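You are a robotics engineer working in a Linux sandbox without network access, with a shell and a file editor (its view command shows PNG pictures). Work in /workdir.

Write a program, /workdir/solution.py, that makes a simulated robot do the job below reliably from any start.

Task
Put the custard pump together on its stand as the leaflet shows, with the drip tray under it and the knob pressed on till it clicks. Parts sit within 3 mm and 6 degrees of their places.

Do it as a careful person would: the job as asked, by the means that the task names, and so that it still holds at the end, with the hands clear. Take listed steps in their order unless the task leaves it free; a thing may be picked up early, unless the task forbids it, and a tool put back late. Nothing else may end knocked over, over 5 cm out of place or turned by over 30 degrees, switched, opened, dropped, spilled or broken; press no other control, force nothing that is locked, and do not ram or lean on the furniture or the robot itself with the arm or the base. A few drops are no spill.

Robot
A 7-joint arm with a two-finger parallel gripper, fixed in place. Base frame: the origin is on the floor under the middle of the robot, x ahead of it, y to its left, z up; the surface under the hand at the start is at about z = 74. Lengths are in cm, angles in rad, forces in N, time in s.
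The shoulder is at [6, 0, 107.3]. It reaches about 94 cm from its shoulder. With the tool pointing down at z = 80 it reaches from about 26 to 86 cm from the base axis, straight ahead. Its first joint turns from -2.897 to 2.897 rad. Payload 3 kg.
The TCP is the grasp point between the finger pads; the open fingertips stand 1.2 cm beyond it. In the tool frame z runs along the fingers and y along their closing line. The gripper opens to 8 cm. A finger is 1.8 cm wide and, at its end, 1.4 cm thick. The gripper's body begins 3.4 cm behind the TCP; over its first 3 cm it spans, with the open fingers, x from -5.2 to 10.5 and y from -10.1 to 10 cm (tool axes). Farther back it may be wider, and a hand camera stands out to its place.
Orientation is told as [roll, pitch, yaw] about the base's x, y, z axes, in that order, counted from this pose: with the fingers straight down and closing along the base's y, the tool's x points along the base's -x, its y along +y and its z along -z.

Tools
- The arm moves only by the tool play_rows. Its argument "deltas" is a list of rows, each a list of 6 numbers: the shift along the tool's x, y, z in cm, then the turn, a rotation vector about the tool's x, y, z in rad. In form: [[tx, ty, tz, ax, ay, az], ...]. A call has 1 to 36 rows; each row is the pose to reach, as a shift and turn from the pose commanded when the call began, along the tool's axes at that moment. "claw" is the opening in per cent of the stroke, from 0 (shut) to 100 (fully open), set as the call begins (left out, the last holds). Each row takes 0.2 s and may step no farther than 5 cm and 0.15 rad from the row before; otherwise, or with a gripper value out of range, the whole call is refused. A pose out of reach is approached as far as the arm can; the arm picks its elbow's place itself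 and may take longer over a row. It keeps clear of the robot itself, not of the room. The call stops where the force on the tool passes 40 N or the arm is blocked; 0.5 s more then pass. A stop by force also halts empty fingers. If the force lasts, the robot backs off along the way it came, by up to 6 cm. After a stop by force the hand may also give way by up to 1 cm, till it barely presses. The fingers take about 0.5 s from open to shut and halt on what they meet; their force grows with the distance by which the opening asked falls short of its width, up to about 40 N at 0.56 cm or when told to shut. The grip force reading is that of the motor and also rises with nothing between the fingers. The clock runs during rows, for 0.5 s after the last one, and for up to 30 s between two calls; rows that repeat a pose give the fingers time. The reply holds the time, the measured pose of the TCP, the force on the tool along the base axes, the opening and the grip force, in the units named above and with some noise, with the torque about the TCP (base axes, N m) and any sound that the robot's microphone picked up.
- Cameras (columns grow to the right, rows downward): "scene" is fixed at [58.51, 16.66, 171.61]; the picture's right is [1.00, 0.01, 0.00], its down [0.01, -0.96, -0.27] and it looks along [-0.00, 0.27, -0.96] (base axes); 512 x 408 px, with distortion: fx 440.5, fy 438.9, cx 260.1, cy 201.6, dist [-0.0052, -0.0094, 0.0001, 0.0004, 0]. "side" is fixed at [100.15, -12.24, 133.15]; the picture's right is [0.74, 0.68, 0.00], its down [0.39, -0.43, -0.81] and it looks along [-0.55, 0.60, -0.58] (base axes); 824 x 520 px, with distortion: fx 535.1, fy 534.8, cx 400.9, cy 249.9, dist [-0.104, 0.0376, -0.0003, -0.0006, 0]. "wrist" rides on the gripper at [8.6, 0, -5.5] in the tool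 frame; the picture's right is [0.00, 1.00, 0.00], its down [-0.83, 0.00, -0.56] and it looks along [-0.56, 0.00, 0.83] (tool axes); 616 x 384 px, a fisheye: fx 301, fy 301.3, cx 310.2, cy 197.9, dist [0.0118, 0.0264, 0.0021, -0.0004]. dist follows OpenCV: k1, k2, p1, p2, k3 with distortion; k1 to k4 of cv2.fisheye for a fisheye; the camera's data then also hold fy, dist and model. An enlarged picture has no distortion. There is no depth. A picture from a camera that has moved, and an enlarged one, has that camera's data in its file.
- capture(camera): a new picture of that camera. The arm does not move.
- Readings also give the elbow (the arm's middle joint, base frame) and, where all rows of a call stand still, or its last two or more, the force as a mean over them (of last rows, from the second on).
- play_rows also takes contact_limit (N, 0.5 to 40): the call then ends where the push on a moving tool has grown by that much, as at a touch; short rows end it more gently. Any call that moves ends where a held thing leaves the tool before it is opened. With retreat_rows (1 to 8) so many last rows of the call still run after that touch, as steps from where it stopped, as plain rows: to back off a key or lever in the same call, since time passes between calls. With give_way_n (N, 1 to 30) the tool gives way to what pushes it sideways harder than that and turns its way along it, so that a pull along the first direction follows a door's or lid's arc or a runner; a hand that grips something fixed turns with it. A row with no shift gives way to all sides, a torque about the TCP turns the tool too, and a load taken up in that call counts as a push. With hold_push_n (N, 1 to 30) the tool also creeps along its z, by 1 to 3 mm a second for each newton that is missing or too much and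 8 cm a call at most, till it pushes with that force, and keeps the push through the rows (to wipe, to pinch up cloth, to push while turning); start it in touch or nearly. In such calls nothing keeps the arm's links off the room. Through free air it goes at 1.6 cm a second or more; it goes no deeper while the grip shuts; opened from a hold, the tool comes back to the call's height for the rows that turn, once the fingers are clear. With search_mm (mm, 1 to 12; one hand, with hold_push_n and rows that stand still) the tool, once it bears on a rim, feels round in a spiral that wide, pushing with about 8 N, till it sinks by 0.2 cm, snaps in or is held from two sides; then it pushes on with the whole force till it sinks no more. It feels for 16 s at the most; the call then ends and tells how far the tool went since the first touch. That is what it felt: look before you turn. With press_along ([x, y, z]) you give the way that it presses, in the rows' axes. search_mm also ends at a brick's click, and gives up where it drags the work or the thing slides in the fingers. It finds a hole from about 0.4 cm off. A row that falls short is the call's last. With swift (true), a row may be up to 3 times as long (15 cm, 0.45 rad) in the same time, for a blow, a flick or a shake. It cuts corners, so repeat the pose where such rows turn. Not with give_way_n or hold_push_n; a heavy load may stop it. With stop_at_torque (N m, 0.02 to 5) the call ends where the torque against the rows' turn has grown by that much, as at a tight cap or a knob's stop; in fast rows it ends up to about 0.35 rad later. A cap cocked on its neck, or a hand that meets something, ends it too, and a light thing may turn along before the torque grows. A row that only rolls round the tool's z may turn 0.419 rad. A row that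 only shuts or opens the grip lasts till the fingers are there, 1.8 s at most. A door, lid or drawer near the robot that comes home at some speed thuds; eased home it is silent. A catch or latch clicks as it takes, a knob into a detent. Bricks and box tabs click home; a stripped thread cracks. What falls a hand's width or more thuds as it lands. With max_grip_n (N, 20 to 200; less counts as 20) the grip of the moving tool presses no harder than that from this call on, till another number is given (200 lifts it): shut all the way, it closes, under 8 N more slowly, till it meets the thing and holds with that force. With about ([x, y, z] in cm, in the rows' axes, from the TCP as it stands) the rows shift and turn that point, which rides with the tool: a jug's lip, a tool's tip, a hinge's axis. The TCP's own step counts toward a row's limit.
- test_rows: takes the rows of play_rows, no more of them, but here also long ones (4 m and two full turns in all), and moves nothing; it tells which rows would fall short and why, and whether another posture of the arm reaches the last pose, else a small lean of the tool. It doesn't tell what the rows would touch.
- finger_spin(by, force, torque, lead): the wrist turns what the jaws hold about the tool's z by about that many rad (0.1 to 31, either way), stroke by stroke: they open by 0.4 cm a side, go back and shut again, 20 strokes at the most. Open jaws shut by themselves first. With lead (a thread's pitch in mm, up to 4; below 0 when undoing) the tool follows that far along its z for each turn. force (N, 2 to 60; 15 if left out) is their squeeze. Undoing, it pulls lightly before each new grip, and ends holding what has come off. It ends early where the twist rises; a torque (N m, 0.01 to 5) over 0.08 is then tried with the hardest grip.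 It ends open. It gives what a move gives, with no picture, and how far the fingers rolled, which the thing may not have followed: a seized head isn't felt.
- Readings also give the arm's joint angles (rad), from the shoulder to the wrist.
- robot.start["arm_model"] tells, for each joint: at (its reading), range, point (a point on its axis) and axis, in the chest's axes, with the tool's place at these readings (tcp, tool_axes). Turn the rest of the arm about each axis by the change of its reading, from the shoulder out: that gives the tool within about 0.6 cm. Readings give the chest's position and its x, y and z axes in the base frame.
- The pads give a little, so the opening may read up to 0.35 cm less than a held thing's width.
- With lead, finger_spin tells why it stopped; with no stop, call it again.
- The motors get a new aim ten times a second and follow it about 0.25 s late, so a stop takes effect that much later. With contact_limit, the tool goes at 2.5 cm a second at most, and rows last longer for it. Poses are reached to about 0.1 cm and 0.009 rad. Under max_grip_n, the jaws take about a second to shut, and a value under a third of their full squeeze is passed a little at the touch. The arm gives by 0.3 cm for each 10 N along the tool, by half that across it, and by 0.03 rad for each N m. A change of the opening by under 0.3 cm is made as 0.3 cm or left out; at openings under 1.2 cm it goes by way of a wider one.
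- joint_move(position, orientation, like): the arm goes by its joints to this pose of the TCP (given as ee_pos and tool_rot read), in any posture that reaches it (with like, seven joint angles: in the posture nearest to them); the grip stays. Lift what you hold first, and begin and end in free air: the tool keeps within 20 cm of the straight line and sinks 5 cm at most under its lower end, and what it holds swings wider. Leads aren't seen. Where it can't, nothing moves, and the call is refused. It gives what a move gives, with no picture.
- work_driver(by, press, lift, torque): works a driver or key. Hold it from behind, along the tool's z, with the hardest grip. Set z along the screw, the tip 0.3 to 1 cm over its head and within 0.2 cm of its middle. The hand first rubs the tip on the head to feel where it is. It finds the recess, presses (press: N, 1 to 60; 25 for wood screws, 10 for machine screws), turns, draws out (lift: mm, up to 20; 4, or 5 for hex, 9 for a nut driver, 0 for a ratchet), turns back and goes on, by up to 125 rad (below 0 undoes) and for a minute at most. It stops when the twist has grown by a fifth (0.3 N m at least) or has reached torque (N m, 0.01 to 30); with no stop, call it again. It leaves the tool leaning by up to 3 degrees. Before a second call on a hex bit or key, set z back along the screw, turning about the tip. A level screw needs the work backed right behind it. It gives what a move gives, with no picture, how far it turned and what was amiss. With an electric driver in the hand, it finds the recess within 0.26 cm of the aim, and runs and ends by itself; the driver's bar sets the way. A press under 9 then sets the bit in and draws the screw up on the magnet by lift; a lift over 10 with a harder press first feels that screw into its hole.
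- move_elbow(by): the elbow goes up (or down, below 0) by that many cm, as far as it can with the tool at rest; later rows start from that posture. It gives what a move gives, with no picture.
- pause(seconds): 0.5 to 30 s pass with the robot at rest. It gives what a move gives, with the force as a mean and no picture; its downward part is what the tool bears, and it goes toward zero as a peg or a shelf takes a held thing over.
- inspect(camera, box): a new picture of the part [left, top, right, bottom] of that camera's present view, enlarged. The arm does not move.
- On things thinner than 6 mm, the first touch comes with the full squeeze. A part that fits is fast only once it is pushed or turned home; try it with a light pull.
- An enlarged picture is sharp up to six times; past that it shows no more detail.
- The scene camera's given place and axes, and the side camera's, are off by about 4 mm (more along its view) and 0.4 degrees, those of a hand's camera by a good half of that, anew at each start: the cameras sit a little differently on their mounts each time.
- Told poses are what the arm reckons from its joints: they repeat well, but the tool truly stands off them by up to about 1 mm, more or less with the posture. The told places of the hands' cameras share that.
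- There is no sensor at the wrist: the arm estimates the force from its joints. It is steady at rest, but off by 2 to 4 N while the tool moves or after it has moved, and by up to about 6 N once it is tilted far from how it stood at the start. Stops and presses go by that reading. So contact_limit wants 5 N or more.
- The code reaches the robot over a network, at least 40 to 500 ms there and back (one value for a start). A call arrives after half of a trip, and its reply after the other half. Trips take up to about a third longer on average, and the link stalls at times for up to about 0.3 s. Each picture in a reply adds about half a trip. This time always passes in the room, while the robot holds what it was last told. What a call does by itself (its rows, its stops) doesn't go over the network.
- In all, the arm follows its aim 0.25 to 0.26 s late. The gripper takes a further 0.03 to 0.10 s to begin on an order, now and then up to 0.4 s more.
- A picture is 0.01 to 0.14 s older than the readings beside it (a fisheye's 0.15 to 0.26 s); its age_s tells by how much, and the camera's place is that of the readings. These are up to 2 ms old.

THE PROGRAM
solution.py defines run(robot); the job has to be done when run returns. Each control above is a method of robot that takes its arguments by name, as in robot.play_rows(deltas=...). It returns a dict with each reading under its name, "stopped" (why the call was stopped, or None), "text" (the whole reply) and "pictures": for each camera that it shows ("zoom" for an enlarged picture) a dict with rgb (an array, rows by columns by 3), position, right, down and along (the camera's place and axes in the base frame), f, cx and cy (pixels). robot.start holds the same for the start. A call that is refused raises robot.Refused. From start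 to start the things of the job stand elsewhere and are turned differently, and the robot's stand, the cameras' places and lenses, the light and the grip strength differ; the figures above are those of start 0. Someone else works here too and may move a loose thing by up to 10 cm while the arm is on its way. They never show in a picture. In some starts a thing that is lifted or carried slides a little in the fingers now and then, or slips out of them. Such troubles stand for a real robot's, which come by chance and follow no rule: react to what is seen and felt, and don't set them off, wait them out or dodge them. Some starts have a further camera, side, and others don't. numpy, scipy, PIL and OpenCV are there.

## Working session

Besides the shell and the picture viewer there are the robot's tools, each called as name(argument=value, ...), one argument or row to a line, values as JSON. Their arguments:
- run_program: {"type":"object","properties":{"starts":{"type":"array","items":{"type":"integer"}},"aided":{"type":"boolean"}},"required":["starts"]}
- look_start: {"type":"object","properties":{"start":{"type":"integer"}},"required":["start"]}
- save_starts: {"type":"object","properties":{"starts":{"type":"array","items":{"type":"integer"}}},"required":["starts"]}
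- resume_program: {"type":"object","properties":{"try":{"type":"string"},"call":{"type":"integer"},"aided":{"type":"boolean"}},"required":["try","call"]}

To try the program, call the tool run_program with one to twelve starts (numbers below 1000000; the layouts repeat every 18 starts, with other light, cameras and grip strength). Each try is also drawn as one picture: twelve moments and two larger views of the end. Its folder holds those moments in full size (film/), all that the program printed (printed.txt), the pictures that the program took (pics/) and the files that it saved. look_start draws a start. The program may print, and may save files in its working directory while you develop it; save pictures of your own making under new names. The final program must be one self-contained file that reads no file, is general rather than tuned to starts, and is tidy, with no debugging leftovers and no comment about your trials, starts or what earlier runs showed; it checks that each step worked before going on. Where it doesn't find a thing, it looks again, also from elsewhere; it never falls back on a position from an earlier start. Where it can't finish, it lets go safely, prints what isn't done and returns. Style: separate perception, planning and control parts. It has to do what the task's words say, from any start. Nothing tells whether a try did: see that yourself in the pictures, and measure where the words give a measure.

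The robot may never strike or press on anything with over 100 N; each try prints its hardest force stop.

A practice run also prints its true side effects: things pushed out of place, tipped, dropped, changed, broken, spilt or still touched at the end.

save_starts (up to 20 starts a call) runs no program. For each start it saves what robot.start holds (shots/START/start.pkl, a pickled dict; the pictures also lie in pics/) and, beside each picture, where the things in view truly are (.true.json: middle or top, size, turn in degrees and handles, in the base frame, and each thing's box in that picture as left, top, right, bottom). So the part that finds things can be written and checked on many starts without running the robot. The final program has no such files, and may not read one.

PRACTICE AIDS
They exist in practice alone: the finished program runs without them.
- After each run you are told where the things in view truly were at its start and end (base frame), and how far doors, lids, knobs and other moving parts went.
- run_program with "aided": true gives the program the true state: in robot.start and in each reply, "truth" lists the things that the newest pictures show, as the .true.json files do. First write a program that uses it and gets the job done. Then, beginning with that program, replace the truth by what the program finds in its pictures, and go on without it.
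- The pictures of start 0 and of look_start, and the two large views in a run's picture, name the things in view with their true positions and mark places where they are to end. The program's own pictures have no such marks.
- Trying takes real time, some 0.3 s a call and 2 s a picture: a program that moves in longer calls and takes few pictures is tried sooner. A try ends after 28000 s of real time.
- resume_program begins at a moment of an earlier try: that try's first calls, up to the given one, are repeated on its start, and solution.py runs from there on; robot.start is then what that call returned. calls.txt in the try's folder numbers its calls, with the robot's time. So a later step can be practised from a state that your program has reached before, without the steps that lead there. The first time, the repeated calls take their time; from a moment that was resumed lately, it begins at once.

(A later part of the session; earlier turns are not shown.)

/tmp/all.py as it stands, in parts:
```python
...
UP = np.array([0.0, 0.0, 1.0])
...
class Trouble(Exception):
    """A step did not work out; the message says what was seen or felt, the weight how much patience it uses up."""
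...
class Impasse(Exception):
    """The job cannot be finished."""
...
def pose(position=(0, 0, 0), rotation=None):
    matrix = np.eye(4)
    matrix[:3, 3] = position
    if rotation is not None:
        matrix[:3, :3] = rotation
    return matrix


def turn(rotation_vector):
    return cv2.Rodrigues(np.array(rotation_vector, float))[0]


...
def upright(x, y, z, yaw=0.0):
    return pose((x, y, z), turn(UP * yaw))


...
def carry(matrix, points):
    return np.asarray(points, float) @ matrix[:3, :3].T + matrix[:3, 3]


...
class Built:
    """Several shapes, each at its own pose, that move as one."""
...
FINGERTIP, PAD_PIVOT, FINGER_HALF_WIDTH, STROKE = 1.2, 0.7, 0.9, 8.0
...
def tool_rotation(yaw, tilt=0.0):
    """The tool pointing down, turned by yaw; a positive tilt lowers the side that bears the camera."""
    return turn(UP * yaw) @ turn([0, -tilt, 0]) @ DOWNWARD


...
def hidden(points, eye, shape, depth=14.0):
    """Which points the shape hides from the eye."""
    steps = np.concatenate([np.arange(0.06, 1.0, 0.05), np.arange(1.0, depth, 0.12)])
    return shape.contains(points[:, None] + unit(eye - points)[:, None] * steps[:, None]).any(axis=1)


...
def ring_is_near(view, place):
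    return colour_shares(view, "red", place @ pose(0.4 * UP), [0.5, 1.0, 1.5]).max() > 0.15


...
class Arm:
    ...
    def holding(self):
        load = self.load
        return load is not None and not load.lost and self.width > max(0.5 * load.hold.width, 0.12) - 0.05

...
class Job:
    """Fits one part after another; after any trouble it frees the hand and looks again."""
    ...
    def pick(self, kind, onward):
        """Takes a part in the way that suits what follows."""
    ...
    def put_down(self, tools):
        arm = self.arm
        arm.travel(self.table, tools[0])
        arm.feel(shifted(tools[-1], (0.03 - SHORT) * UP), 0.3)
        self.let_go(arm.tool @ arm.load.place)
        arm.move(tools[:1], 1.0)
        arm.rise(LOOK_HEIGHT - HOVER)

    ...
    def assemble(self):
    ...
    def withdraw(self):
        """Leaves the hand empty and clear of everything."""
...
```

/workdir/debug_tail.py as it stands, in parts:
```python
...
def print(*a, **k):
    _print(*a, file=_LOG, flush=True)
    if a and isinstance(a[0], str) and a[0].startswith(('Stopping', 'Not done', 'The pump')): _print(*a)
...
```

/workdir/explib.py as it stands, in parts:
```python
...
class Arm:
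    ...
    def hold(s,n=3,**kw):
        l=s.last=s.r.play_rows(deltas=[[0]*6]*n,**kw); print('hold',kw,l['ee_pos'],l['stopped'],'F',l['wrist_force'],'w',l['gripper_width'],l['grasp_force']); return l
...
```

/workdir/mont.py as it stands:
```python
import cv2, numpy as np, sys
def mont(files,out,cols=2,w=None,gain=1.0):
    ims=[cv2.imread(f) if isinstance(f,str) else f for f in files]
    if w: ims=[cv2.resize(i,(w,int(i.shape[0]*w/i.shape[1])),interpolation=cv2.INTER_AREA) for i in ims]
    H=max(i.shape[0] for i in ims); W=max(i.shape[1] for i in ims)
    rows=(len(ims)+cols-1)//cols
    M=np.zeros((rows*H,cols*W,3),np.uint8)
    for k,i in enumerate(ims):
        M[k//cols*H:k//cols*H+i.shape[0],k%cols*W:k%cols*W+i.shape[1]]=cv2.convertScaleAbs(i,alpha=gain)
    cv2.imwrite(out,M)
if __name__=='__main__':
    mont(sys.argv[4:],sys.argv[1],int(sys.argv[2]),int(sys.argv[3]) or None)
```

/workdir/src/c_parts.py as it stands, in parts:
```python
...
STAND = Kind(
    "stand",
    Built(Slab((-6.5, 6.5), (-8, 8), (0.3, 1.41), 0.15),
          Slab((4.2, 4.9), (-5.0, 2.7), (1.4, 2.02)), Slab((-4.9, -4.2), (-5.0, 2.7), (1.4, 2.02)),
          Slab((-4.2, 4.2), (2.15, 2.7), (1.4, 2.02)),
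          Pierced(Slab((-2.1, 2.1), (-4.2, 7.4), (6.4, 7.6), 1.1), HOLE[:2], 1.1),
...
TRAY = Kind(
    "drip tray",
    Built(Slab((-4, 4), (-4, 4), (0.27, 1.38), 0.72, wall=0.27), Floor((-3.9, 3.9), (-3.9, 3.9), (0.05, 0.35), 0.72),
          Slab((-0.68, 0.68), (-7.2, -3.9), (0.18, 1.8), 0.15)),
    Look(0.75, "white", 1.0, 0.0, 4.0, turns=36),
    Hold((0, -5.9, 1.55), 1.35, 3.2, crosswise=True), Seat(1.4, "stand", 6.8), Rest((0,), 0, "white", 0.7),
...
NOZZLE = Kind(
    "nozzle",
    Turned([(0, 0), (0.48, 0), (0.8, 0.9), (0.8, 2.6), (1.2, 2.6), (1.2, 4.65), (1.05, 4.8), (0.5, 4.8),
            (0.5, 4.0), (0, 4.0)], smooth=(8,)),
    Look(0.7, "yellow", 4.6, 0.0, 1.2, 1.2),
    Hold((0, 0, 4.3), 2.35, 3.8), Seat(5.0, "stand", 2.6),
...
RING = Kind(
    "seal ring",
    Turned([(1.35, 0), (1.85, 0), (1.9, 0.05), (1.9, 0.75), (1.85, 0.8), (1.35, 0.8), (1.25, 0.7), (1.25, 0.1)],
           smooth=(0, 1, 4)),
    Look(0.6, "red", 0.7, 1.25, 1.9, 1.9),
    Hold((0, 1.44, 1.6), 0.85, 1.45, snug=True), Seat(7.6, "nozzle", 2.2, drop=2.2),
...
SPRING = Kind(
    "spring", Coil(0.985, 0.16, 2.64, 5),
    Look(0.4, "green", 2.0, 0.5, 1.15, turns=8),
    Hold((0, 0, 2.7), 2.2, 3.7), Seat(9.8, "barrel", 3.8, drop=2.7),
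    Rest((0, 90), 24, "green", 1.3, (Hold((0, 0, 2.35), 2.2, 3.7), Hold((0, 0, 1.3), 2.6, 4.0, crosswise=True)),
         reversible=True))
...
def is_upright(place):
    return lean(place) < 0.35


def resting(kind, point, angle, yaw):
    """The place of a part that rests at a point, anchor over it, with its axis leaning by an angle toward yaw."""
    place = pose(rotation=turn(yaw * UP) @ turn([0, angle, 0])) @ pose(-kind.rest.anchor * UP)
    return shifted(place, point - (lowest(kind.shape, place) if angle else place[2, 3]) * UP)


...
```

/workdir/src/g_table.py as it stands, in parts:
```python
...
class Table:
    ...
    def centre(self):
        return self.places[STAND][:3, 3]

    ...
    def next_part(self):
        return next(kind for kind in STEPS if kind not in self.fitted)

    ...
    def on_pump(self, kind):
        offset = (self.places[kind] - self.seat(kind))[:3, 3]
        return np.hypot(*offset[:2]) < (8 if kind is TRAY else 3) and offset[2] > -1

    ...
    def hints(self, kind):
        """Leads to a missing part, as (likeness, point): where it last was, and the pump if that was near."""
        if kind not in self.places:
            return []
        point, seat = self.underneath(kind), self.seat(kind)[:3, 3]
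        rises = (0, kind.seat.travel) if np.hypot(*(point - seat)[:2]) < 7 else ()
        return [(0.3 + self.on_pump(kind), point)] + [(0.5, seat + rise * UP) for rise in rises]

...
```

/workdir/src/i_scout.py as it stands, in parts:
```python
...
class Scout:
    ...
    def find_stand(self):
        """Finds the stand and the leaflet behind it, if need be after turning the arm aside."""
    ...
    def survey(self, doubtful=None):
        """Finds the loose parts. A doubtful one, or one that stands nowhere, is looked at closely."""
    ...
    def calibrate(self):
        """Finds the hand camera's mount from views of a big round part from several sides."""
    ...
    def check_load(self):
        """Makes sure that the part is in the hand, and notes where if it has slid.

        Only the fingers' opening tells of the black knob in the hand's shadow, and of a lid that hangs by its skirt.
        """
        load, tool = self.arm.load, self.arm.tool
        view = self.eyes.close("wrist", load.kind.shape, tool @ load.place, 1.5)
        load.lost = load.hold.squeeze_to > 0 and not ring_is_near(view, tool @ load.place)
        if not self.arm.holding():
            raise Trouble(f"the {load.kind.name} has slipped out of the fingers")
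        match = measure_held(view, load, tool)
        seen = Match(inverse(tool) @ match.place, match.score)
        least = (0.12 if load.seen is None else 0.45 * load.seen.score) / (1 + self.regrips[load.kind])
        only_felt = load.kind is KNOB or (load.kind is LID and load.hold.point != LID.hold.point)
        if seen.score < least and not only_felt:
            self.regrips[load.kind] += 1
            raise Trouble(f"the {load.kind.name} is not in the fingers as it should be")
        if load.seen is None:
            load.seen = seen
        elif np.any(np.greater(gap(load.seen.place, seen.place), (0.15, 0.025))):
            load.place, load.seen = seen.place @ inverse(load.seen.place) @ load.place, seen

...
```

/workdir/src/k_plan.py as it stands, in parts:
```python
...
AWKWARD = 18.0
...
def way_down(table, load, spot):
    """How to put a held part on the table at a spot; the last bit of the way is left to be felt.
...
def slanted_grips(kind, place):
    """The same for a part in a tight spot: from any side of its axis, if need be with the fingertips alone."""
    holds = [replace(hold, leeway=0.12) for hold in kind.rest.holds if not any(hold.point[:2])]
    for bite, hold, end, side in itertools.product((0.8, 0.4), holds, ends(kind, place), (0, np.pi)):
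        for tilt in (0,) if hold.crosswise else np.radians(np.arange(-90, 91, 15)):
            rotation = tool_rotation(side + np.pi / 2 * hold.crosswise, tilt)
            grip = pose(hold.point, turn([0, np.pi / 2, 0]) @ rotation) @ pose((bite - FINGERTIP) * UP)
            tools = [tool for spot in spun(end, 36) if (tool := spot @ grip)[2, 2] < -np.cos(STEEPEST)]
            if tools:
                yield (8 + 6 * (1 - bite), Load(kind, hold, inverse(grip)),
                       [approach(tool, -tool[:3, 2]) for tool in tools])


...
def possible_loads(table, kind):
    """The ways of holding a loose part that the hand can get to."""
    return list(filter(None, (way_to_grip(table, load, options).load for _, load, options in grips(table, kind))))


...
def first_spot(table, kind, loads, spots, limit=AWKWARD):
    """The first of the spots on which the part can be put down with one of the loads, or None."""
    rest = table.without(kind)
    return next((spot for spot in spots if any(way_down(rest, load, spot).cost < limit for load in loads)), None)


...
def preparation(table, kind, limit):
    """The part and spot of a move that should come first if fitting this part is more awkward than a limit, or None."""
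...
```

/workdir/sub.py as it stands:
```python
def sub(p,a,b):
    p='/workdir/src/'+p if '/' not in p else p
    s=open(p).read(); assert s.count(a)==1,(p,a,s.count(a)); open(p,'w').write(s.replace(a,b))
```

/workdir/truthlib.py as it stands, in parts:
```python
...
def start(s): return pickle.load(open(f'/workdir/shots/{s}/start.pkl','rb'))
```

resume_program(
  try="062_start100",
  call=94,
  aided=true,
)

```text
start 100: the program ran to its end; ended at 994 s after 256 calls; force stops 0; side effects: none; picture: runs/064_start100/film.png
truly, at the start (base frame, cm): custard pump stand middle [61.1, 39.0, 77.8], turned -136.0 degrees; drip tray middle [65.9, 18.7, 74.9], turned -110.0 degrees; pump nozzle middle [76.2, 33.7, 76.4], turned -131.0 degrees; seal ring middle [51.8, 17.8, 74.4], turned -147.0 degrees; pump barrel middle [85.7, 22.3, 76.6], turned -27.0 degrees; plunger spring middle [78.9, 11.0, 75.3], turned -142.0 degrees; custard hopper middle [46.4, 54.9, 77.6], turned -149.0 degrees; pump plunger middle [74.9, 26.1, 80.1], turned -35.0 degrees; custard sieve middle [31.9, 45.3, 75.0], turned -53.0 degrees; hopper lid middle [44.0, 36.6, 75.3], turned -42.0 degrees; plunger knob middle [73.4, 7.7, 75.3], turned 137.0 degrees
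truly, at the end (base frame, cm): custard pump stand middle [61.1, 39.0, 77.8], turned -136.0 degrees; drip tray middle [58.4, 41.7, 76.4], turned -135.0 degrees; pump nozzle middle [59.7, 40.5, 81.4], turned 60.0 degrees; seal ring middle [59.8, 40.4, 82.0], turned -130.0 degrees; pump barrel middle [85.7, 22.3, 76.6], turned -27.0 degrees; plunger spring middle [78.9, 11.0, 75.3], turned -142.0 degrees; custard hopper middle [46.4, 54.9, 77.6], turned -149.0 degrees; pump plunger middle [74.9, 26.1, 80.1], turned -35.0 degrees; custard sieve middle [31.9, 45.3, 75.0], turned -53.0 degrees; hopper lid middle [44.0, 36.6, 75.3], turned -42.0 degrees; plunger knob middle [73.4, 7.7, 75.3], turned 137.0 degrees; custard pump leaflet middle [73.0, 56.9, 87.3], turned -41.0 degrees; pump parts holder middle [72.6, 27.7, 75.1], turned -35.0 degrees
Stopping: test over.
The pump ['drip tray', 'nozzle', 'seal ring']
```

```bash
cd /workdir && W=130 ./L 064 100 | grep -v "^  #\|neigh\|strays" | tail -50
```

```text
   resting plunger 0.44 moved [ 0.  0. -0.] err [ 0.11  0.07 -0.03] tilt 0.0/0
   resting plunger 0.02 moved [ 0.16 -0.22  0.  ] err [-4.23  3.01 -0.03] tilt 0.0/0
EXAMINE nozzle (after #120)
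   fallen nozzle 0.06 lead [59.7 40.5 79. ] err [-3.    1.83  4.95] tilt 157.7/109 cpu 27
EXAMINE nozzle (after #127)
   fallen nozzle 0.03 lead [59.7 40.5 81.6] err [-3.96  2.57  6.76] tilt 168.8/109 cpu 20
EXAMINE nozzle (after #139)
   fallen nozzle 0.34 lead [66.2 39.4 75.5] err [ 0.04 -0.09 -0.08] tilt 109.1/109 cpu 19
   preparation ('nozzle', array([66.1, 20.6, 75.2]), 90) cpu 8.9
PUT_ASIDE nozzle (after #149)
PICK nozzle (after #149)
   resting nozzle 0.38 moved [-0.01  0.01 -0.  ] err [ 0.03 -0.07 -0.08] tilt 109.1/109
   held nozzle -0.01/0.00 slid [ 0.  0. -0.] turn [ 0.01  0.   -0.  ] err [ 0.06 -0.03 -0.05] tilt 109.1/109 nom err [ 0.06 -0.03 
Looking again: the nozzle is not in the fingers as it should be.
FREE_HAND  (after #159)
SURVEY nozzle (after #164)
   resting plunger 0.44 moved [-0.  0. -0.] err [ 0.11  0.07 -0.03] tilt 0.0/0
   resting plunger 0.02 moved [ 0.16 -0.22  0.  ] err [-4.23  3.01 -0.03] tilt 0.0/0
EXAMINE nozzle (after #176)
   fallen nozzle 0.31 lead [66.3 18.1 74. ] err [ 0.04 -0.06 -0.02] tilt 90.0/90 cpu 16
   preparation ('nozzle', array([62.9, 18.5, 74. ]), 0) cpu 2.7
PUT_ASIDE nozzle (after #182)
PICK nozzle (after #182)
   resting nozzle 0.40 moved [-0.01  0.02 -0.  ] err [ 0.03 -0.04 -0.02] tilt 90.0/90
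   held nozzle 0.47/0.00 slid [ 0.03  0.02 -0.02] turn [-0.03 -0.15 -0.02] err [ 0.06 -0.05 -0.02] tilt 90.2/90 nom err [ 0.03 -0.
   held nozzle 0.57/0.47 slid [ 0.02 -0.05  0.02] turn [ 0.    0.09 -0.  ] err [ 0.01 -0.06  0.03] tilt 0.0/0 nom err [ 0.05 -0.05
   resting nozzle 0.58 moved [-0.03  0.02  0.01] err [ 0.01 -0.09 -0.02] tilt 0.0/0
   preparation None cpu 0.7
FIT nozzle (after #205)
PICK nozzle (after #205)
   resting nozzle 0.44 moved [ 0.03 -0.02 -0.  ] err [ 0.04 -0.11 -0.02] tilt 0.0/0
   held nozzle 0.41/0.00 slid [0.   0.04 0.01] turn [ 0.15 -0.09 -0.  ] err [ 0.02 -0.06 -0.03] tilt 0.1/0 nom err [ 0.04 -0.1  -0
   held nozzle 0.38/0.41 slid [-0.03 -0.02 -0.01] turn [ 0.   -0.08  0.  ] err [ 0.01 -0.01  0.01] tilt 0.4/0 nom err [ 0.01 -0.04
   resting stand 0.33 moved [ 0.03 -0.12 -0.02] err [ 0.05 -0.02 -0.05] tilt 0.0/0 yaw 0.2
   seated nozzle 0.47 off seat [0.01 0.   0.  ] err [ 0.06 -0.09 -0.04] tilt 0.1/0
   HOME True nozzle [59.7, 40.5, 81.4] [79.0, 83.8] 0
   preparation None cpu 0.8
FIT seal ring (after #228)
PICK seal ring (after #228)
   resting seal ring 0.51 moved [-0.1  -0.02 -0.  ] err [ 0.01 -0.05 -0.03] tilt 0.0/0
   held seal ring 0.46/0.00 slid [ 0.03 -0.05 -0.03] turn [ 0.    0.13 -0.  ] err [-0.01 -0.07 -0.01] tilt 0.2/0 nom err [ 0.   -0
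   held seal ring 0.44/0.46 slid [-0.01 -0.02  0.03] turn [ 0.   -0.21  0.  ] err [ 0.07 -0.07 -0.09] tilt 0.3/0 nom err [ 0.06  0
   resting nozzle 0.46 moved [ 0.   -0.01 -0.  ] err [ 0.06 -0.09 -0.05] tilt 0.0/0
   seated seal ring 0.53 off seat [ 0.03 -0.02  0.04] err [-0.01 -0.   -0.  ] tilt 0.2/0
   HOME True seal ring [59.8, 40.4, 82.0] [81.6, 82.4] 0
Stopping: test over.
WITHDRAW  (after #251)
FREE_HAND  (after #251)
The pump ['drip tray', 'nozzle', 'seal ring']
real time 878 cpu 493
```

```bash
cd /workdir && W=150 ./L 064 100 | grep -v "^  #\|neigh\|resting plunger" | head -44 | tail -42; grep -n "^  #15[3-9]\|^  #16[0-4]" runs/064_start100/log.txt | cut -c1-170; ls runs/064_start100/fit_* | xargs -n1 basename | tr '\n' ' '
```

```text
   mount [ 0.12 -0.02 -0.3 ] [-0.07 -0.05 -0.01] place [44.01 36.61 73.97] wobble 0.020
FREE_HAND  (after #38)
SURVEY nozzle (after #38)
   strays nozzle 0.35@[90.  7.] 0.35@[96. 13.] 0.29@[84.  1.] true ([65.9, 39.7, 77.4], 109)
   strays nozzle 0.96@[77. -4.] 0.35@[89.  8.] 0.35@[83.  2.] true ([65.9, 39.7, 77.4], 109)
EXAMINE nozzle (after #45)
   fallen nozzle 0.07 lead [59.7 40.5 79. ] err [-2.99  1.84  4.91] tilt 158.7/109 cpu 33
EXAMINE nozzle (after #52)
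   fallen nozzle 0.05 lead [59.7 40.5 81.6] err [-3.7   2.34  6.9 ] tilt 160.6/109 cpu 23
   strays nozzle 0.35@[90.  7.] 0.35@[96. 13.] 0.30@[84.  1.] true ([65.9, 39.7, 77.4], 109)
   strays nozzle 0.96@[77. -4.] 0.35@[89.  8.] 0.35@[83.  2.] true ([65.9, 39.7, 77.4], 109)
EXAMINE nozzle (after #63)
   fallen nozzle 0.33 lead [65.9 38.4 74. ] err [ 0.03 -0.08 -0.09] tilt 109.3/109 cpu 27
   preparation None cpu 79.9
FIT nozzle (after #73)
PICK nozzle (after #73)
Looking again: the nozzle cannot be reached.
FREE_HAND  (after #73)
SURVEY nozzle (after #73)
   strays nozzle 0.35@[90.  7.] 0.35@[96. 13.] 0.30@[84.  1.] true ([65.9, 39.7, 77.4], 109)
   strays nozzle 0.96@[77. -4.] 0.35@[89.  8.] 0.35@[83.  2.] true ([65.9, 39.7, 77.4], 109)
EXAMINE nozzle (after #82)
   fallen nozzle 0.06 lead [59.7 40.5 79. ] err [-2.95  1.85  4.99] tilt 157.5/109 cpu 32
EXAMINE nozzle (after #89)
   fallen nozzle 0.04 lead [59.7 40.5 81.6] err [-5.83 -1.02  5.37] tilt 69.4/109 cpu 23
   strays nozzle 0.35@[90.  7.] 0.35@[96. 13.] 0.30@[84.  1.] true ([65.9, 39.7, 77.4], 109)
   strays nozzle 0.96@[77. -4.] 0.35@[89.  8.] 0.35@[83.  2.] true ([65.9, 39.7, 77.4], 109)
EXAMINE nozzle (after #101)
   fallen nozzle 0.33 lead [66.2 39.4 75.4] err [ 0.04 -0.07 -0.06] tilt 109.3/109 cpu 23
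   preparation None cpu 81.0
FIT nozzle (after #111)
PICK nozzle (after #111)
Looking again: the nozzle cannot be reached.
FREE_HAND  (after #111)
SURVEY nozzle (after #111)
   strays nozzle 0.35@[90.  7.] 0.35@[96. 13.] 0.30@[84.  1.] true ([65.9, 39.7, 77.4], 109)
   strays nozzle 0.96@[77. -4.] 0.35@[89.  8.] 0.35@[83.  2.] true ([65.9, 39.7, 77.4], 109)
EXAMINE nozzle (after #120)
   fallen nozzle 0.06 lead [59.7 40.5 79. ] err [-3.    1.83  4.95] tilt 157.7/109 cpu 27
EXAMINE nozzle (after #127)
   fallen nozzle 0.03 lead [59.7 40.5 81.6] err [-3.96  2.57  6.76] tilt 168.8/109 cpu 20
   strays nozzle 0.35@[90.  7.] 0.35@[96. 13.] 0.30@[84.  1.] true ([65.9, 39.7, 77.4], 109)
329:  #153 play_[4]  t773 [68.51, 39.04, 84.66] F[-0.7, -0.3, -0.8] w6.01/0 q3=0.03 
330:  #154 inspect wrist
332:  #155 capture wrist
335:  #156 play_[5]  t778 [67.69, 39.19, 82.33] F[-1.6, 0.7, 0.1] w6.01/0 q3=0.04 
336:  #157 play_[11] {'contact_limit': 7} t781 [66.16, 39.59, 78.17] F[-1.1, -0.7, 1.1] w6.01/0 q3=0.04 
337:  #158 play_[1] {'claw': 0.0} t782 [66.14, 39.59, 78.15] F[-1.6, -0.2, 0.2] w4.76/27 q3=0.04 
338:  #159 inspect wrist
342:  #160 play_[17]  t789 [64.91, 18.39, 80.06] F[-0.4, 1.0, -1.8] w4.76/27 q3=-0.02 
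343:  #161 play_[15] {'contact_limit': 7} t793 [64.9, 18.44, 76.12] F[-0.8, 0.1, -2.3] w4.76/26 q3=-0.01 
344:  #162 play_[1] {'claw': 75.0} t794 [64.91, 18.44, 76.13] F[-0.8, 0.1, -1.4] w5.96/0 q3=-0.01 
345:  #163 play_[5]  t796 [64.87, 18.45, 80.06] F[0.7, 0.4, -0.8] w5.96/0 q3=-0.01 
346:  #164 play_[6]  t798 [64.86, 18.42, 83.09] F[-0.9, 0.3, -0.9] w5.96/0 q3=-0.01 
fit_014_plunger.jpg fit_043_plunger.jpg fit_050_fallen_nozzle.jpg fit_052_fallen_nozzle.jpg fit_054_fallen_nozzle.jpg fit_056_fallen_nozzle.jpg fit_069_fallen_nozzle.jpg fit_073_fallen_nozzle.jpg fit_080_plunger.jpg fit_087_fallen_nozzle.jpg fit_089_fallen_nozzle.jpg fit_092_fallen_nozzle.jpg fit_094_fallen_nozzle.jpg fit_107_fallen_nozzle.jpg fit_111_fallen_nozzle.jpg fit_118_plunger.jpg fit_125_fallen_nozzle.jpg fit_127_fallen_nozzle.jpg fit_130_fallen_nozzle.jpg fit_132_fallen_nozzle.jpg fit_145_fallen_nozzle.jpg fit_149_fallen_nozzle.jpg fit_154_nozzle.jpg fit_159_held_nozzle.jpg fit_171_plunger.jpg fit_180_fallen_nozzle.jpg fit_182_fallen_nozzle.jpg fit_188_nozzle.jpg fit_193_held_nozzle.jpg fit_198_held_nozzle.jpg fit_205_nozzle.jpg fit_210_nozzle.jpg fit_215_held_nozzle.jpg fit_219_held_nozzle.jpg fit_220_stand.jpg fit_228_seat_nozzle.jpg fit_233_ring.jpg fit_238_held_ring.jpg fit_242_held_ring.jpg fit_243_nozzle.jpg fit_251_seat_ring.jpg 
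```

```bash
cd /workdir && grep -n "def hidden" -A16 src/*.py | cut -d- -f3- ; python3 - <<'EOF'
from sub import sub
sub('k_plan.py', '''leeway=0.12)''', '''leeway=0.15)''')
sub('k_plan.py', '''        for tilt in (0,) if hold.crosswise else np.radians(np.arange(-90, 91, 15)):
            rotation = tool_rotation(side + np.pi / 2 * hold.crosswise, tilt)
            grip = pose(hold.point, turn([0, np.pi / 2, 0]) @ rotation) @ pose((bite - FINGERTIP) * UP)
''', '''        tilts, asides = ((0,), (0, 0.45, -0.45)) if hold.crosswise else (np.radians(np.arange(-90, 91, 15)), (0,))
        for tilt, aside in itertools.product(tilts, asides):
            rotation = tool_rotation(side + np.pi / 2 * hold.crosswise, tilt)
            grip = pose(hold.point, turn([0, np.pi / 2, 0]) @ rotation) @ pose((aside, 0, bite - FINGERTIP))
''')
sub('k_plan.py', "(8 + 6 * (1 - bite), Load", "(8 + 6 * (1 - bite + abs(aside)), Load")
sub('g_table.py', '''        return [(0.3 + self.on_pump(kind), point)] + [(0.5, seat + rise * UP) for rise in rises]''',
'''        measured = self.on_pump(kind) or not is_upright(self.places[kind])
        return [(0.3 + measured, point)] + [(0.5, seat + rise * UP) for rise in rises]''')
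sub('i_scout.py', '''        Only the fingers' opening tells of the black knob in the hand's shadow, and of a lid that hangs by its skirt.
''', '''        Only the fingers' opening tells of a part behind the stand's arm, of the black knob in the hand's shadow
        and of a lid that hangs by its skirt.
''')
sub('i_scout.py', '''        load.lost = load.hold.squeeze_to > 0 and not ring_is_near(view, tool @ load.place)
        if not self.arm.holding():
            raise Trouble(f"the {load.kind.name} has slipped out of the fingers")
''', '''        stand = Built((STAND.shape, self.table.places[STAND]))
        screened = hidden(carry(tool, [PAD_PIVOT * UP]), view.eye, stand, 10.0).all()
        load.lost = load.hold.squeeze_to > 0 and not screened and not ring_is_near(view, tool @ load.place)
        if not self.arm.holding():
            raise Trouble(f"the {load.kind.name} has slipped out of the fingers")
        if screened:
            return
''')
EOF
cat > exp_intray.py <<'EOF'
def _run(robot):
    job = Job(robot); table = job.table; scout = job.scout; arm = job.arm
    rng = np.random.default_rng(int(abs(robot.start['ee_pos'][0] * 1000 + robot.start['pictures']['scene']['f'] * 10)))
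    kind = [NOZZLE, RING, SPRING][rng.integers(3)]
    scout.find_stand(); scout.survey(); scout.calibrate()
    scout.find_stand = lambda: None
    state = dict(stage=0)
    adv = job.advance
    def advance():
        if state['stage'] == 0 and not preparation(table, TRAY, AWKWARD):
            job.handled = kind
            if kind is not RING and is_upright(table.places[kind]):
                loads = possible_loads(table, kind)
            for _ in range(40):
                point = carry(table.places[TRAY], np.r_[rng.uniform(-1.0, 1.0, 2), 0.45 if kind is RING else 0.9])
                spot = resting(kind, point, 0 if kind is RING else 1.3, rng.uniform(0, 6.28))
                if first_spot(table, kind, possible_loads(table, kind), [spot], 40) is not None: break
            print('PLANTING', kind.name)
            job.pick(kind, lambda rest, load: way_down(rest, load, spot))
            tools = way_down(table, arm.load, spot).tools
            job.put_down(tools)
            del table.places[kind]; state['stage'] = 1; return
        if state['stage'] == 1 and table.next_part() is kind:
            table.places[kind] = upright(*(table.centre() + rng.normal(0, 6, 3))[:2], table.level); job.handled = kind; state['stage'] = 2
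            raise Trouble('PLANTED part lost')
        if kind in table.fitted: raise Impasse('test over')
        adv()
    job.advance = advance
    try: job.assemble()
    except (Impasse, *job.troubles) as reason: print(f"Stopping: {reason}.")
    job.withdraw(); print('The pump', kind.name, [k.name for k in table.fitted])
EOF
./mkexp.sh exp_intray.py
```

```text
src/d_view.py:82:def hidden(points, eye, shape, depth=14.0):
    """Which points the shape hides from the eye."""
    steps = np.concatenate([np.arange(0.06, 1.0, 0.05), np.arange(1.0, depth, 0.12)])
    return shape.contains(points[:, None] + unit(eye - points)[:, None] * steps[:, None]).any(axis=1)


class Tracing:
    """The edges of a shape that one view shows, at a supposed pose; `share` is their part of those that face it."""

    def __init__(self, view, shape, place, count=260):
        self.view = view
        eye = carry(inverse(place), view.eye)
        finest = 2.0 / view.scale(place[:3, 3])
        spacing = max(len(skeleton(shape)) * 0.35 / count, finest)
        for _ in range(2):
            points, directions = shape.edges(eye, spacing)
            facing = ~hidden(points, eye, shape)
```

run_program(
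  starts=[97,98,101,103],
  aided=true,
)

```text
start 97: the program ran to its end; ended at 839 s after 327 calls; force stops 0; side effects: none; picture: runs/065_start97/film.png
truly, at the start (base frame, cm): custard pump stand middle [56.3, 49.7, 77.8], turned 47.0 degrees; drip tray middle [60.3, 31.4, 74.9], turned -141.0 degrees; pump nozzle middle [77.9, 28.7, 76.4], turned -76.0 degrees; seal ring middle [66.4, 38.8, 74.4], turned -91.0 degrees; pump barrel middle [68.6, 22.1, 76.6], turned -9.0 degrees; plunger spring middle [44.1, 34.8, 75.3], turned 168.0 degrees; custard hopper middle [45.6, 61.2, 77.6], turned -51.0 degrees; pump plunger middle [78.1, 40.6, 80.1], turned -51.0 degrees; custard sieve middle [30.7, 67.4, 75.0], turned -154.0 degrees; hopper lid middle [35.4, 51.2, 75.3], turned 137.0 degrees; plunger knob middle [62.3, 58.9, 75.3], turned 139.0 degrees
truly, at the end (base frame, cm): custard pump stand middle [56.3, 49.7, 77.8], turned 47.0 degrees; drip tray middle [58.8, 47.2, 76.4], turned 47.0 degrees; pump nozzle middle [57.8, 48.3, 81.4], turned -77.0 degrees; seal ring middle [57.8, 48.3, 82.0], turned 119.0 degrees; pump barrel middle [68.6, 22.1, 76.6], turned -9.0 degrees; plunger spring middle [44.1, 34.8, 75.3], turned 168.0 degrees; custard hopper middle [45.6, 61.2, 77.6], turned -51.0 degrees; pump plunger middle [78.1, 40.6, 80.1], turned -51.0 degrees; custard sieve middle [30.7, 67.4, 75.0], turned -154.0 degrees; hopper lid middle [35.4, 51.2, 75.3], turned 137.0 degrees; plunger knob middle [46.1, 42.0, 75.3], turned -26.0 degrees; pump parts holder middle [76.3, 42.7, 75.1], turned -51.0 degrees; custard pump leaflet middle [73.8, 71.9, 87.3], turned -33.0 degrees; tartlet middle [85.7, 24.2, 75.5], turned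 -125.0 degrees; tartlet middle [79.8, 18.2, 75.5], turned -175.0 degrees; narrow tray middle [82.7, 21.2, 74.4], turned -45.0 degrees
Stopping: test over.
The pump seal ring ['nozzle', 'drip tray', 'seal ring']

start 98: the program ran to its end; ended at 545 s after 247 calls; force stops 0; side effects: none; picture: runs/065_start98/film.png
truly, at the start (base frame, cm): custard pump stand middle [59.7, 38.1, 77.8], turned -45.0 degrees; drip tray middle [56.8, 14.1, 74.9], turned 67.0 degrees; pump nozzle middle [45.4, 30.4, 76.4], turned 136.0 degrees; seal ring middle [64.2, 26.8, 74.4], turned -94.0 degrees; pump barrel middle [74.4, 12.3, 76.6], turned -113.0 degrees; plunger spring middle [41.4, 24.8, 75.3], turned -23.0 degrees; custard hopper middle [46.1, 56.9, 77.6], turned 119.0 degrees; pump plunger middle [77.6, 31.7, 80.1], turned -49.0 degrees; custard sieve middle [29.6, 51.3, 75.0], turned 17.0 degrees; hopper lid middle [37.9, 39.5, 75.3], turned -40.0 degrees; plunger knob middle [82.6, 26.1, 75.3], turned -80.0 degrees
truly, at the end (base frame, cm): custard pump stand middle [59.7, 38.1, 77.8], turned -45.0 degrees; drip tray middle [67.7, 28.8, 75.6], turned -13.0 degrees; pump nozzle middle [58.3, 36.6, 81.4], turned -110.0 degrees; seal ring middle [64.1, 26.2, 74.4], turned -80.0 degrees; pump barrel middle [74.4, 12.3, 76.6], turned -113.0 degrees; plunger spring middle [48.9, 24.4, 75.3], turned -22.0 degrees; custard hopper middle [46.1, 56.9, 77.6], turned 119.0 degrees; pump plunger middle [77.6, 31.7, 80.1], turned -49.0 degrees; custard sieve middle [29.6, 51.3, 75.0], turned 17.0 degrees; hopper lid middle [37.9, 39.5, 75.3], turned -40.0 degrees; plunger knob middle [82.6, 26.1, 75.3], turned -80.0 degrees; pump parts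 holder middle [75.8, 33.9, 75.1], turned -49.0 degrees; custard pump leaflet middle [83.1, 47.3, 87.3], turned -45.0 degrees; tartlet middle [85.7, 10.0, 75.5], turned -125.0 degrees; tartlet middle [79.8, 4.1, 75.5], turned -175.0 degrees; narrow tray middle [82.7, 7.1, 74.4], turned -45.0 degrees
truly, parts that move: pink tart box inner wall turns from 90 (shut) to 0 (open) degrees: -0 at the start, -0 to -0 on the way, -0 at the end
Stopping: test over.
The pump nozzle ['drip tray', 'nozzle']

start 101: the program ran to its end; ended at 1066 s after 365 calls; force stops 0; side effects: none; picture: runs/065_start101/film.png
truly, at the start (base frame, cm): custard pump stand middle [53.4, 35.1, 77.8], turned -49.0 degrees; drip tray middle [42.7, 22.3, 74.9], turned -170.0 degrees; pump nozzle middle [74.5, 21.8, 76.4], turned -16.0 degrees; seal ring middle [51.9, 5.4, 74.4], turned 144.0 degrees; pump barrel middle [56.6, 9.7, 76.6], turned 7.0 degrees; plunger spring middle [62.5, 14.6, 75.3], turned 110.0 degrees; custard hopper middle [43.3, 45.7, 77.6], turned -43.0 degrees; pump plunger middle [71.3, 26.3, 80.1], turned -35.0 degrees; custard sieve middle [36.3, 61.7, 75.0], turned -101.0 degrees; hopper lid middle [24.2, 41.5, 75.3], turned -153.0 degrees; plunger knob middle [64.6, 5.5, 75.3], turned -139.0 degrees
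truly, at the end (base frame, cm): custard pump stand middle [53.4, 35.1, 77.8], turned -49.0 degrees; drip tray middle [50.8, 32.8, 76.4], turned -49.0 degrees; pump nozzle middle [52.0, 33.8, 81.4], turned -178.0 degrees; seal ring middle [51.9, 5.4, 74.4], turned 144.0 degrees; pump barrel middle [56.6, 9.7, 76.6], turned 7.0 degrees; plunger spring middle [62.5, 14.6, 75.3], turned 110.0 degrees; custard hopper middle [43.3, 45.7, 77.6], turned -43.0 degrees; pump plunger middle [71.3, 26.3, 80.1], turned -35.0 degrees; custard sieve middle [36.3, 61.7, 75.0], turned -101.0 degrees; hopper lid middle [24.2, 41.5, 75.3], turned -153.0 degrees; plunger knob middle [64.6, 5.5, 75.3], turned -139.0 degrees; pump parts holder middle [69.0, 27.9, 75.1], turned -35.0 degrees; custard pump leaflet middle [74.6, 51.7, 87.3], turned -33.0 degrees
Stopping: test over.
The pump nozzle ['drip tray', 'nozzle']

start 103: the program ran to its end; ended at 516 s after 235 calls; force stops 0; side effects: none; picture: runs/065_start103/film.png
truly, at the start (base frame, cm): custard pump stand middle [66.0, 32.5, 77.8], turned -40.0 degrees; drip tray middle [63.0, 10.4, 74.9], turned 15.0 degrees; pump nozzle middle [85.7, 27.7, 76.4], turned -125.0 degrees; seal ring middle [85.1, 8.8, 74.4], turned 25.0 degrees; pump barrel middle [76.1, 12.8, 76.6], turned 105.0 degrees; plunger spring middle [72.3, 1.5, 75.3], turned -107.0 degrees; custard hopper middle [55.6, 42.6, 77.6], turned -50.0 degrees; pump plunger middle [79.9, 22.0, 80.1], turned -46.0 degrees; custard sieve middle [49.0, 55.6, 75.0], turned -119.0 degrees; hopper lid middle [37.5, 32.9, 75.3], turned -56.0 degrees; plunger knob middle [51.0, 24.6, 75.3], turned 149.0 degrees
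truly, at the end (base frame, cm): custard pump stand middle [66.0, 32.5, 77.8], turned -40.0 degrees; drip tray middle [63.7, 29.8, 76.4], turned -41.0 degrees; pump nozzle middle [64.7, 31.0, 81.4], turned -110.0 degrees; seal ring middle [64.6, 31.0, 82.0], turned 134.0 degrees; pump barrel middle [64.7, 31.1, 85.0], turned 105.0 degrees; plunger spring middle [64.6, 32.1, 77.0], turned -22.0 degrees; custard hopper middle [55.6, 42.6, 77.6], turned -50.0 degrees; pump plunger middle [79.9, 22.0, 80.1], turned -46.0 degrees; custard sieve middle [49.0, 55.6, 75.0], turned -119.0 degrees; hopper lid middle [37.5, 32.9, 75.3], turned -56.0 degrees; plunger knob middle [51.0, 24.6, 75.3], turned 149.0 degrees
Stopping: the spring is nowhere to be seen.
The pump spring ['drip tray', 'nozzle', 'seal ring', 'barrel']
```

```bash
cd /workdir && for s in 98 101 103; do echo "== $s"; W=125 ./L 065 $s | grep -v "^  #\|neigh\|resting\|strays\|held\|PICK\|FREE_HAND\|EXAMINE" | sed -n '/PLANTING/,$p' | cut -c1-110; done
```

```text
== 98
PLANTING nozzle
Looking again: the spring is not where it was.
SURVEY nozzle (after #65)
   fallen nozzle 0.43 lead [45.3 30.5 74. ] err [-0.03 -0.04  0.01] tilt 0.0/0 cpu 17
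   preparation None cpu 4.2
PLANTING nozzle
   preparation None cpu 4.3
FIT drip tray (after #99)
   seated drip tray 0.44 off seat [-0.03  0.03  0.04] err [-0.02 -0.02 -0.07] tilt 0.3/0 yaw 0.2
   HOME True drip tray [57.2, 35.6, 76.4] [75.5, 77.3] 0
Looking again: PLANTED part lost.
SURVEY nozzle (after #125)
   fallen nozzle 0.07 lead [63.8 50.8 74. ] err [ 5.44 15.75 -1.13] tilt 118.7/90 cpu 23
   fallen nozzle 0.37 lead [58.3 36.7 75.7] err [-0.01 -0.    0.01] tilt 90.0/90 cpu 31
   preparation ('nozzle', array([56.8, 19.6, 74. ]), 0) cpu 2.5
PUT_ASIDE nozzle (after #155)
Looking again: the nozzle is not in the fingers as it should be.
SURVEY nozzle (after #174)
   fallen nozzle 0.28 lead [56.7 17.5 74. ] err [-0.02  0.02  0.  ] tilt 90.6/90 cpu 15
   fallen nozzle 0.05 lead [73.9 -1.7 74. ] err [ 17.62 -19.6    1.25] tilt 33.9/90 cpu 18
   preparation ('nozzle', array([52.8, 15.6, 74. ]), 0) cpu 3.2
PUT_ASIDE nozzle (after #199)
   preparation None cpu 0.7
FIT nozzle (after #221)
   seated nozzle 0.51 off seat [0.05 0.   0.02] err [ 0.02  0.   -0.01] tilt 0.0/0
   HOME True nozzle [58.3, 36.6, 81.4] [79.0, 83.8] 0
Stopping: test over.
WITHDRAW  (after #246)
The pump nozzle ['drip tray', 'nozzle']
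real time 621 cpu 211
== 101
PLANTING nozzle
   preparation None cpu 2.5
FIT drip tray (after #95)
   seated drip tray 0.42 off seat [-0.01  0.    0.1 ] err [-0.04 -0.06  0.02] tilt 0.4/0 yaw 0.3
   HOME True drip tray [50.8, 32.8, 76.4] [75.5, 77.3] 0
Looking again: PLANTED part lost.
SURVEY nozzle (after #119)
   fallen nozzle 0.06 lead [65.5 45.1 74. ] err [11.99 14.78 -0.93] tilt 122.1/90 cpu 20
   fallen nozzle 0.25 lead [52.  33.8 75.8] err [ 0.07 -0.07  0.08] tilt 91.1/90 cpu 34
   fallen nozzle 0.34 lead [54.7 32.  75.8] err [ 0.03 -0.05 -0.02] tilt 89.9/90 cpu 22
   preparation ('drip tray', array([43.1, 18.5, 74. ]), 0) cpu 12.3
PUT_ASIDE drip tray (after #157)
SURVEY nozzle (after #177)
   fallen nozzle 0.30 lead [45.2 17.1 74.5] err [ 0.04  0.   -0.01] tilt 90.1/90 cpu 19
   preparation ('nozzle', array([55.9, 19.4, 74. ]), 0) cpu 2.5
PUT_ASIDE nozzle (after #189)
Looking again: the drip tray is not where it was.
SURVEY nozzle (after #211)
   fallen nozzle 0.28 lead [55.9 19.5 74. ] err [-0.05 -0.03  0.01] tilt 0.0/0 cpu 23
   fallen nozzle 0.26 lead [54.5 21.1 74. ] err [-0.03 -0.03  0.01] tilt 0.0/0 cpu 22
   fallen drip tray -0.03 lead [43.1 18.5 74. ] err [-7.65  2.85 -0.26] tilt 16.3/90 yaw 32.0 cpu 43
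   fallen drip tray 0.03 lead [53.9 18.5 74. ] err [ 2.31  4.45 -1.65] tilt 23.3/90 yaw 88.6 cpu 61
   fallen drip tray -0.01 lead [51.3 21.9 74. ] err [-6.15  2.02  0.56] tilt 24.4/90 yaw 99.3 cpu 63
   fallen drip tray -0.00 lead [55.5 18.3 78.7] err [ 3.94 -0.18  3.15] tilt 29.7/90 yaw -64.3 cpu 47
   fallen drip tray 0.04 lead [59.9 16.9 74. ] err [12.09 -9.29  0.85] tilt 27.9/12 yaw 0.0 cpu 50
   fallen drip tray 0.01 lead [14.7 49.3 74. ] err [-31.21  28.04   1.5 ] tilt 25.8/12 yaw 137.9 cpu 38
   preparation None cpu 2.4
FIT drip tray (after #284)
Looking again: the drip tray is not as it was.
SURVEY drip tray (after #288)
   fallen drip tray 0.48 lead [49.3 23.  74. ] err [-0.01 -0.06 -0.02] tilt 12.3/12 yaw -0.3 cpu 54
   preparation ('drip tray', array([43.1, 18.5, 74. ]), 0) cpu 7.1
PUT_ASIDE drip tray (after #302)
   preparation None cpu 2.8
FIT drip tray (after #322)
   seated drip tray 0.44 off seat [0.04 0.01 0.09] err [-0.01 -0.1  -0.02] tilt 0.2/0 yaw -0.1
   HOME True drip tray [50.8, 32.8, 76.4] [75.5, 77.3] 0
   preparation None cpu 0.9
FIT nozzle (after #343)
   seated nozzle 0.48 off seat [-0.04 -0.02  0.09] err [-0.06 -0.03  0.07] tilt 0.2/0
   HOME True nozzle [52.0, 33.8, 81.4] [79.0, 83.8] 0
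Stopping: test over.
WITHDRAW  (after #364)
The pump nozzle ['drip tray', 'nozzle']
real time 1349 cpu 708
== 103
PLANTING spring
   preparation None cpu 2.6
FIT drip tray (after #65)
   seated drip tray 0.47 off seat [ 0.01 -0.    0.13] err [0.07 0.04 0.01] tilt 0.2/0 yaw 0.4
   HOME True drip tray [63.7, 29.8, 76.4] [75.5, 77.3] 0
   preparation None cpu 0.5
FIT nozzle (after #88)
   seated nozzle 0.49 off seat [-0.03  0.01  0.07] err [ 0.06 -0.04  0.05] tilt 0.3/0
   HOME True nozzle [64.7, 31.1, 81.4] [79.0, 83.8] 0
   preparation None cpu 0.6
FIT seal ring (after #113)
   seated seal ring 0.53 off seat [-0.14 -0.01  0.1 ] err [0.07 0.05 0.09] tilt 0.1/0
   HOME True seal ring [64.6, 31.0, 82.0] [81.6, 82.4] 0
   preparation None cpu 0.5
FIT barrel (after #137)
   seated barrel 0.50 off seat [-0.01  0.04  0.02] err [ 0.07 -0.01  0.  ] tilt 0.1/0
   HOME True barrel [64.7, 31.1, 85.0] [82.4, 87.6] 0
Looking again: PLANTED part lost.
SURVEY spring (after #159)
   fallen spring -0.00 lead [69.5 37.2 74. ] err [1.62 1.85 0.26] tilt 57.3/90 cpu 36
   fallen spring 0.03 lead [64.8 31.1 75.7] err [ 1.56 -0.55  1.8 ] tilt 42.3/90 cpu 25
   shares green [0. 0. 0. 0.]
   HOME False spring [64.6, 32.1, 77.0] [75.9, 78.1] 90
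   shares green [0. 0. 0. 0.]
   HOME False spring [64.6, 32.1, 77.0] [75.9, 78.1] 90
SURVEY spring (after #205)
   fallen spring 0.03 lead [64.8 31.1 75.7] err [ 1.59 -0.27  1.81] tilt 42.9/90 cpu 26
Stopping: the spring is nowhere to be seen.
WITHDRAW  (after #234)
The pump spring ['drip tray', 'nozzle', 'seal ring', 'barrel']
real time 555 cpu 164
```

```bash
cd /workdir && W=170 ./L 065 98 | sed -n '/PUT_ASIDE nozzle (after #155)/,/SURVEY/p'; W=170 ./L 065 101 | sed -n '/PUT_ASIDE nozzle (after #189)/,/SURVEY/p' | grep -v neigh; python3 mont.py /tmp/m.png 3 400 runs/065_start98/fit_1[67]*nozzle.jpg runs/065_start101/fit_19*nozzle.jpg runs/065_start101/fit_20*held_nozzle.jpg runs/065_start103/fit_18*fallen*
```

```text
PUT_ASIDE nozzle (after #155)
PICK nozzle (after #155)
  #156 play_[1] {'claw': 47.5} t342 [61.91, 31.89, 86.73] F[0.4, 1.0, -0.2] w3.76/0 q3=0.01 
  #159 play_[4]  t346 [64.4, 33.74, 83.69] F[0.1, 0.4, 1.3] w3.76/0 q3=0.06 
   resting nozzle 0.40 moved [0.   0.05 0.03] err [-0.    0.05  0.04] tilt 90.0/90
  #162 play_[5]  t352 [63.44, 34.75, 81.63] F[-0.8, -0.2, 1.7] w3.76/0 q3=0.07 
  #163 play_[12] {'contact_limit': 7} t355 [61.66, 36.63, 77.97] F[0.0, -0.4, 0.6] w3.76/0 q3=0.09 
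  #164 play_[1] {'claw': 0.0} t360 [61.62, 36.62, 77.95] F[-0.4, 0.2, 1.0] w2.55/33 q3=0.09 
   held nozzle 0.28/0.00 slid [ 0.04  0.1  -0.03] turn [-0.05 -0.01  0.  ] err [-0.02  0.06  0.04] tilt 90.0/90 nom err [0.01 0.16 0.04] 
  #166 play_[11]  t363 [64.38, 33.86, 83.92] F[-0.4, 2.3, -1.1] w2.51/33 q3=0.05 
  #168 play_[30]  t373 [57.49, 19.73, 86.33] F[-2.0, 0.4, -0.4] w2.32/32 q3=-0.43 
   held nozzle 0.03/0.28 slid [ 0.01 -0.    0.01] turn [0. 0. 0.] err [ 1.46  0.41 -0.49] tilt 0.2/38 nom err [ 1.5   0.32 -0.54] 
Looking again: the nozzle is not in the fingers as it should be.
FREE_HAND  (after #169)
  #170 play_[5]  t377 [57.52, 17.76, 82.29] F[-0.8, 1.6, -0.8] w2.32/33 q3=-0.41 
  #171 play_[15] {'contact_limit': 7} t380 [57.51, 17.74, 78.32] F[-1.6, 1.5, -0.2] w2.32/33 q3=-0.39 
  #172 play_[1] {'claw': 47.5} t381 [57.51, 17.75, 78.33] F[-1.7, 1.4, 0.6] w3.80/0 q3=-0.39 
  #173 play_[5]  t383 [57.51, 17.77, 82.3] F[-0.8, 1.4, 1.3] w3.80/0 q3=-0.43 
  #174 play_[6]  t385 [57.45, 17.78, 85.3] F[-0.7, 0.9, -2.0] w3.80/0 q3=-0.44 
SURVEY nozzle (after #174)
PUT_ASIDE nozzle (after #189)
PICK nozzle (after #189)
  #190 play_[1] {'claw': 47.5} t453 [45.19, 17.04, 85.52] F[0.5, 0.1, -0.6] w3.78/0 q3=0.05 
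  #194 play_[5]  t459 [50.1, 21.69, 80.99] F[-2.5, -1.2, 3.5] w3.78/0 q3=0.01 
   resting nozzle 0.34 moved [-0.03  0.01  0.01] err [0.02 0.01 0.  ] tilt 90.1/90
  #197 play_[5]  t466 [48.7, 20.47, 79.33] F[-1.8, 0.3, 1.4] w3.78/0 q3=0.01 
  #198 play_[11] {'contact_limit': 7} t469 [46.22, 18.23, 76.3] F[-1.7, 0.0, 1.7] w3.78/0 q3=0.00 
  #199 play_[1] {'claw': 0.0} t474 [46.22, 18.23, 76.32] F[-1.7, -0.2, 1.6] w2.56/41 q3=0.00 
   held nozzle 0.27/0.00 slid [ 0.12  0.08 -0.09] turn [ 0.2   0.04 -0.04] err [ 0.06 -0.04  0.06] tilt 90.1/90 nom err [ 0.12 -0.1  -0.1 ] 
  #201 play_[6]  t476 [46.23, 18.22, 79.75] F[-3.4, -1.6, -2.6] w2.52/41 q3=0.01 
  #203 play_[18]  t484 [50.99, 18.91, 86.35] F[-2.9, -0.2, -1.0] w2.52/41 q3=0.21 
  #204 play_[18]  t488 [56.59, 19.48, 86.32] F[-0.5, -1.0, 0.6] w2.52/41 q3=0.46 
   held nozzle 0.30/0.27 slid [ 0.07  0.01 -0.07] turn [-0.   -0.08  0.  ] err [ 0.11 -0.02  0.01] tilt 0.4/1 nom err [-0.14  0.08  0.03] 
Looking again: the drip tray is not where it was.
FREE_HAND  (after #206)
  #207 play_[5]  t493 [56.87, 19.69, 83.22] F[-1.4, 1.8, 21.8] w2.52/41 q3=0.45 
  #208 play_[15] {'contact_limit': 7} t496 [56.6, 19.48, 78.39] F[-1.1, -1.2, 2.3] w2.30/41 q3=0.43 
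  #209 play_[1] {'claw': 47.5} t497 [56.6, 19.48, 78.4] F[-0.9, -1.3, 2.2] w3.82/0 q3=0.43 
  #210 play_[5]  t499 [56.56, 19.44, 82.36] F[-0.6, -0.3, -0.5] w3.82/0 q3=0.45 
  #211 play_[6]  t501 [56.61, 19.48, 85.37] F[-2.4, -1.5, 1.0] w3.82/0 q3=0.47 
SURVEY nozzle (after #211)
```

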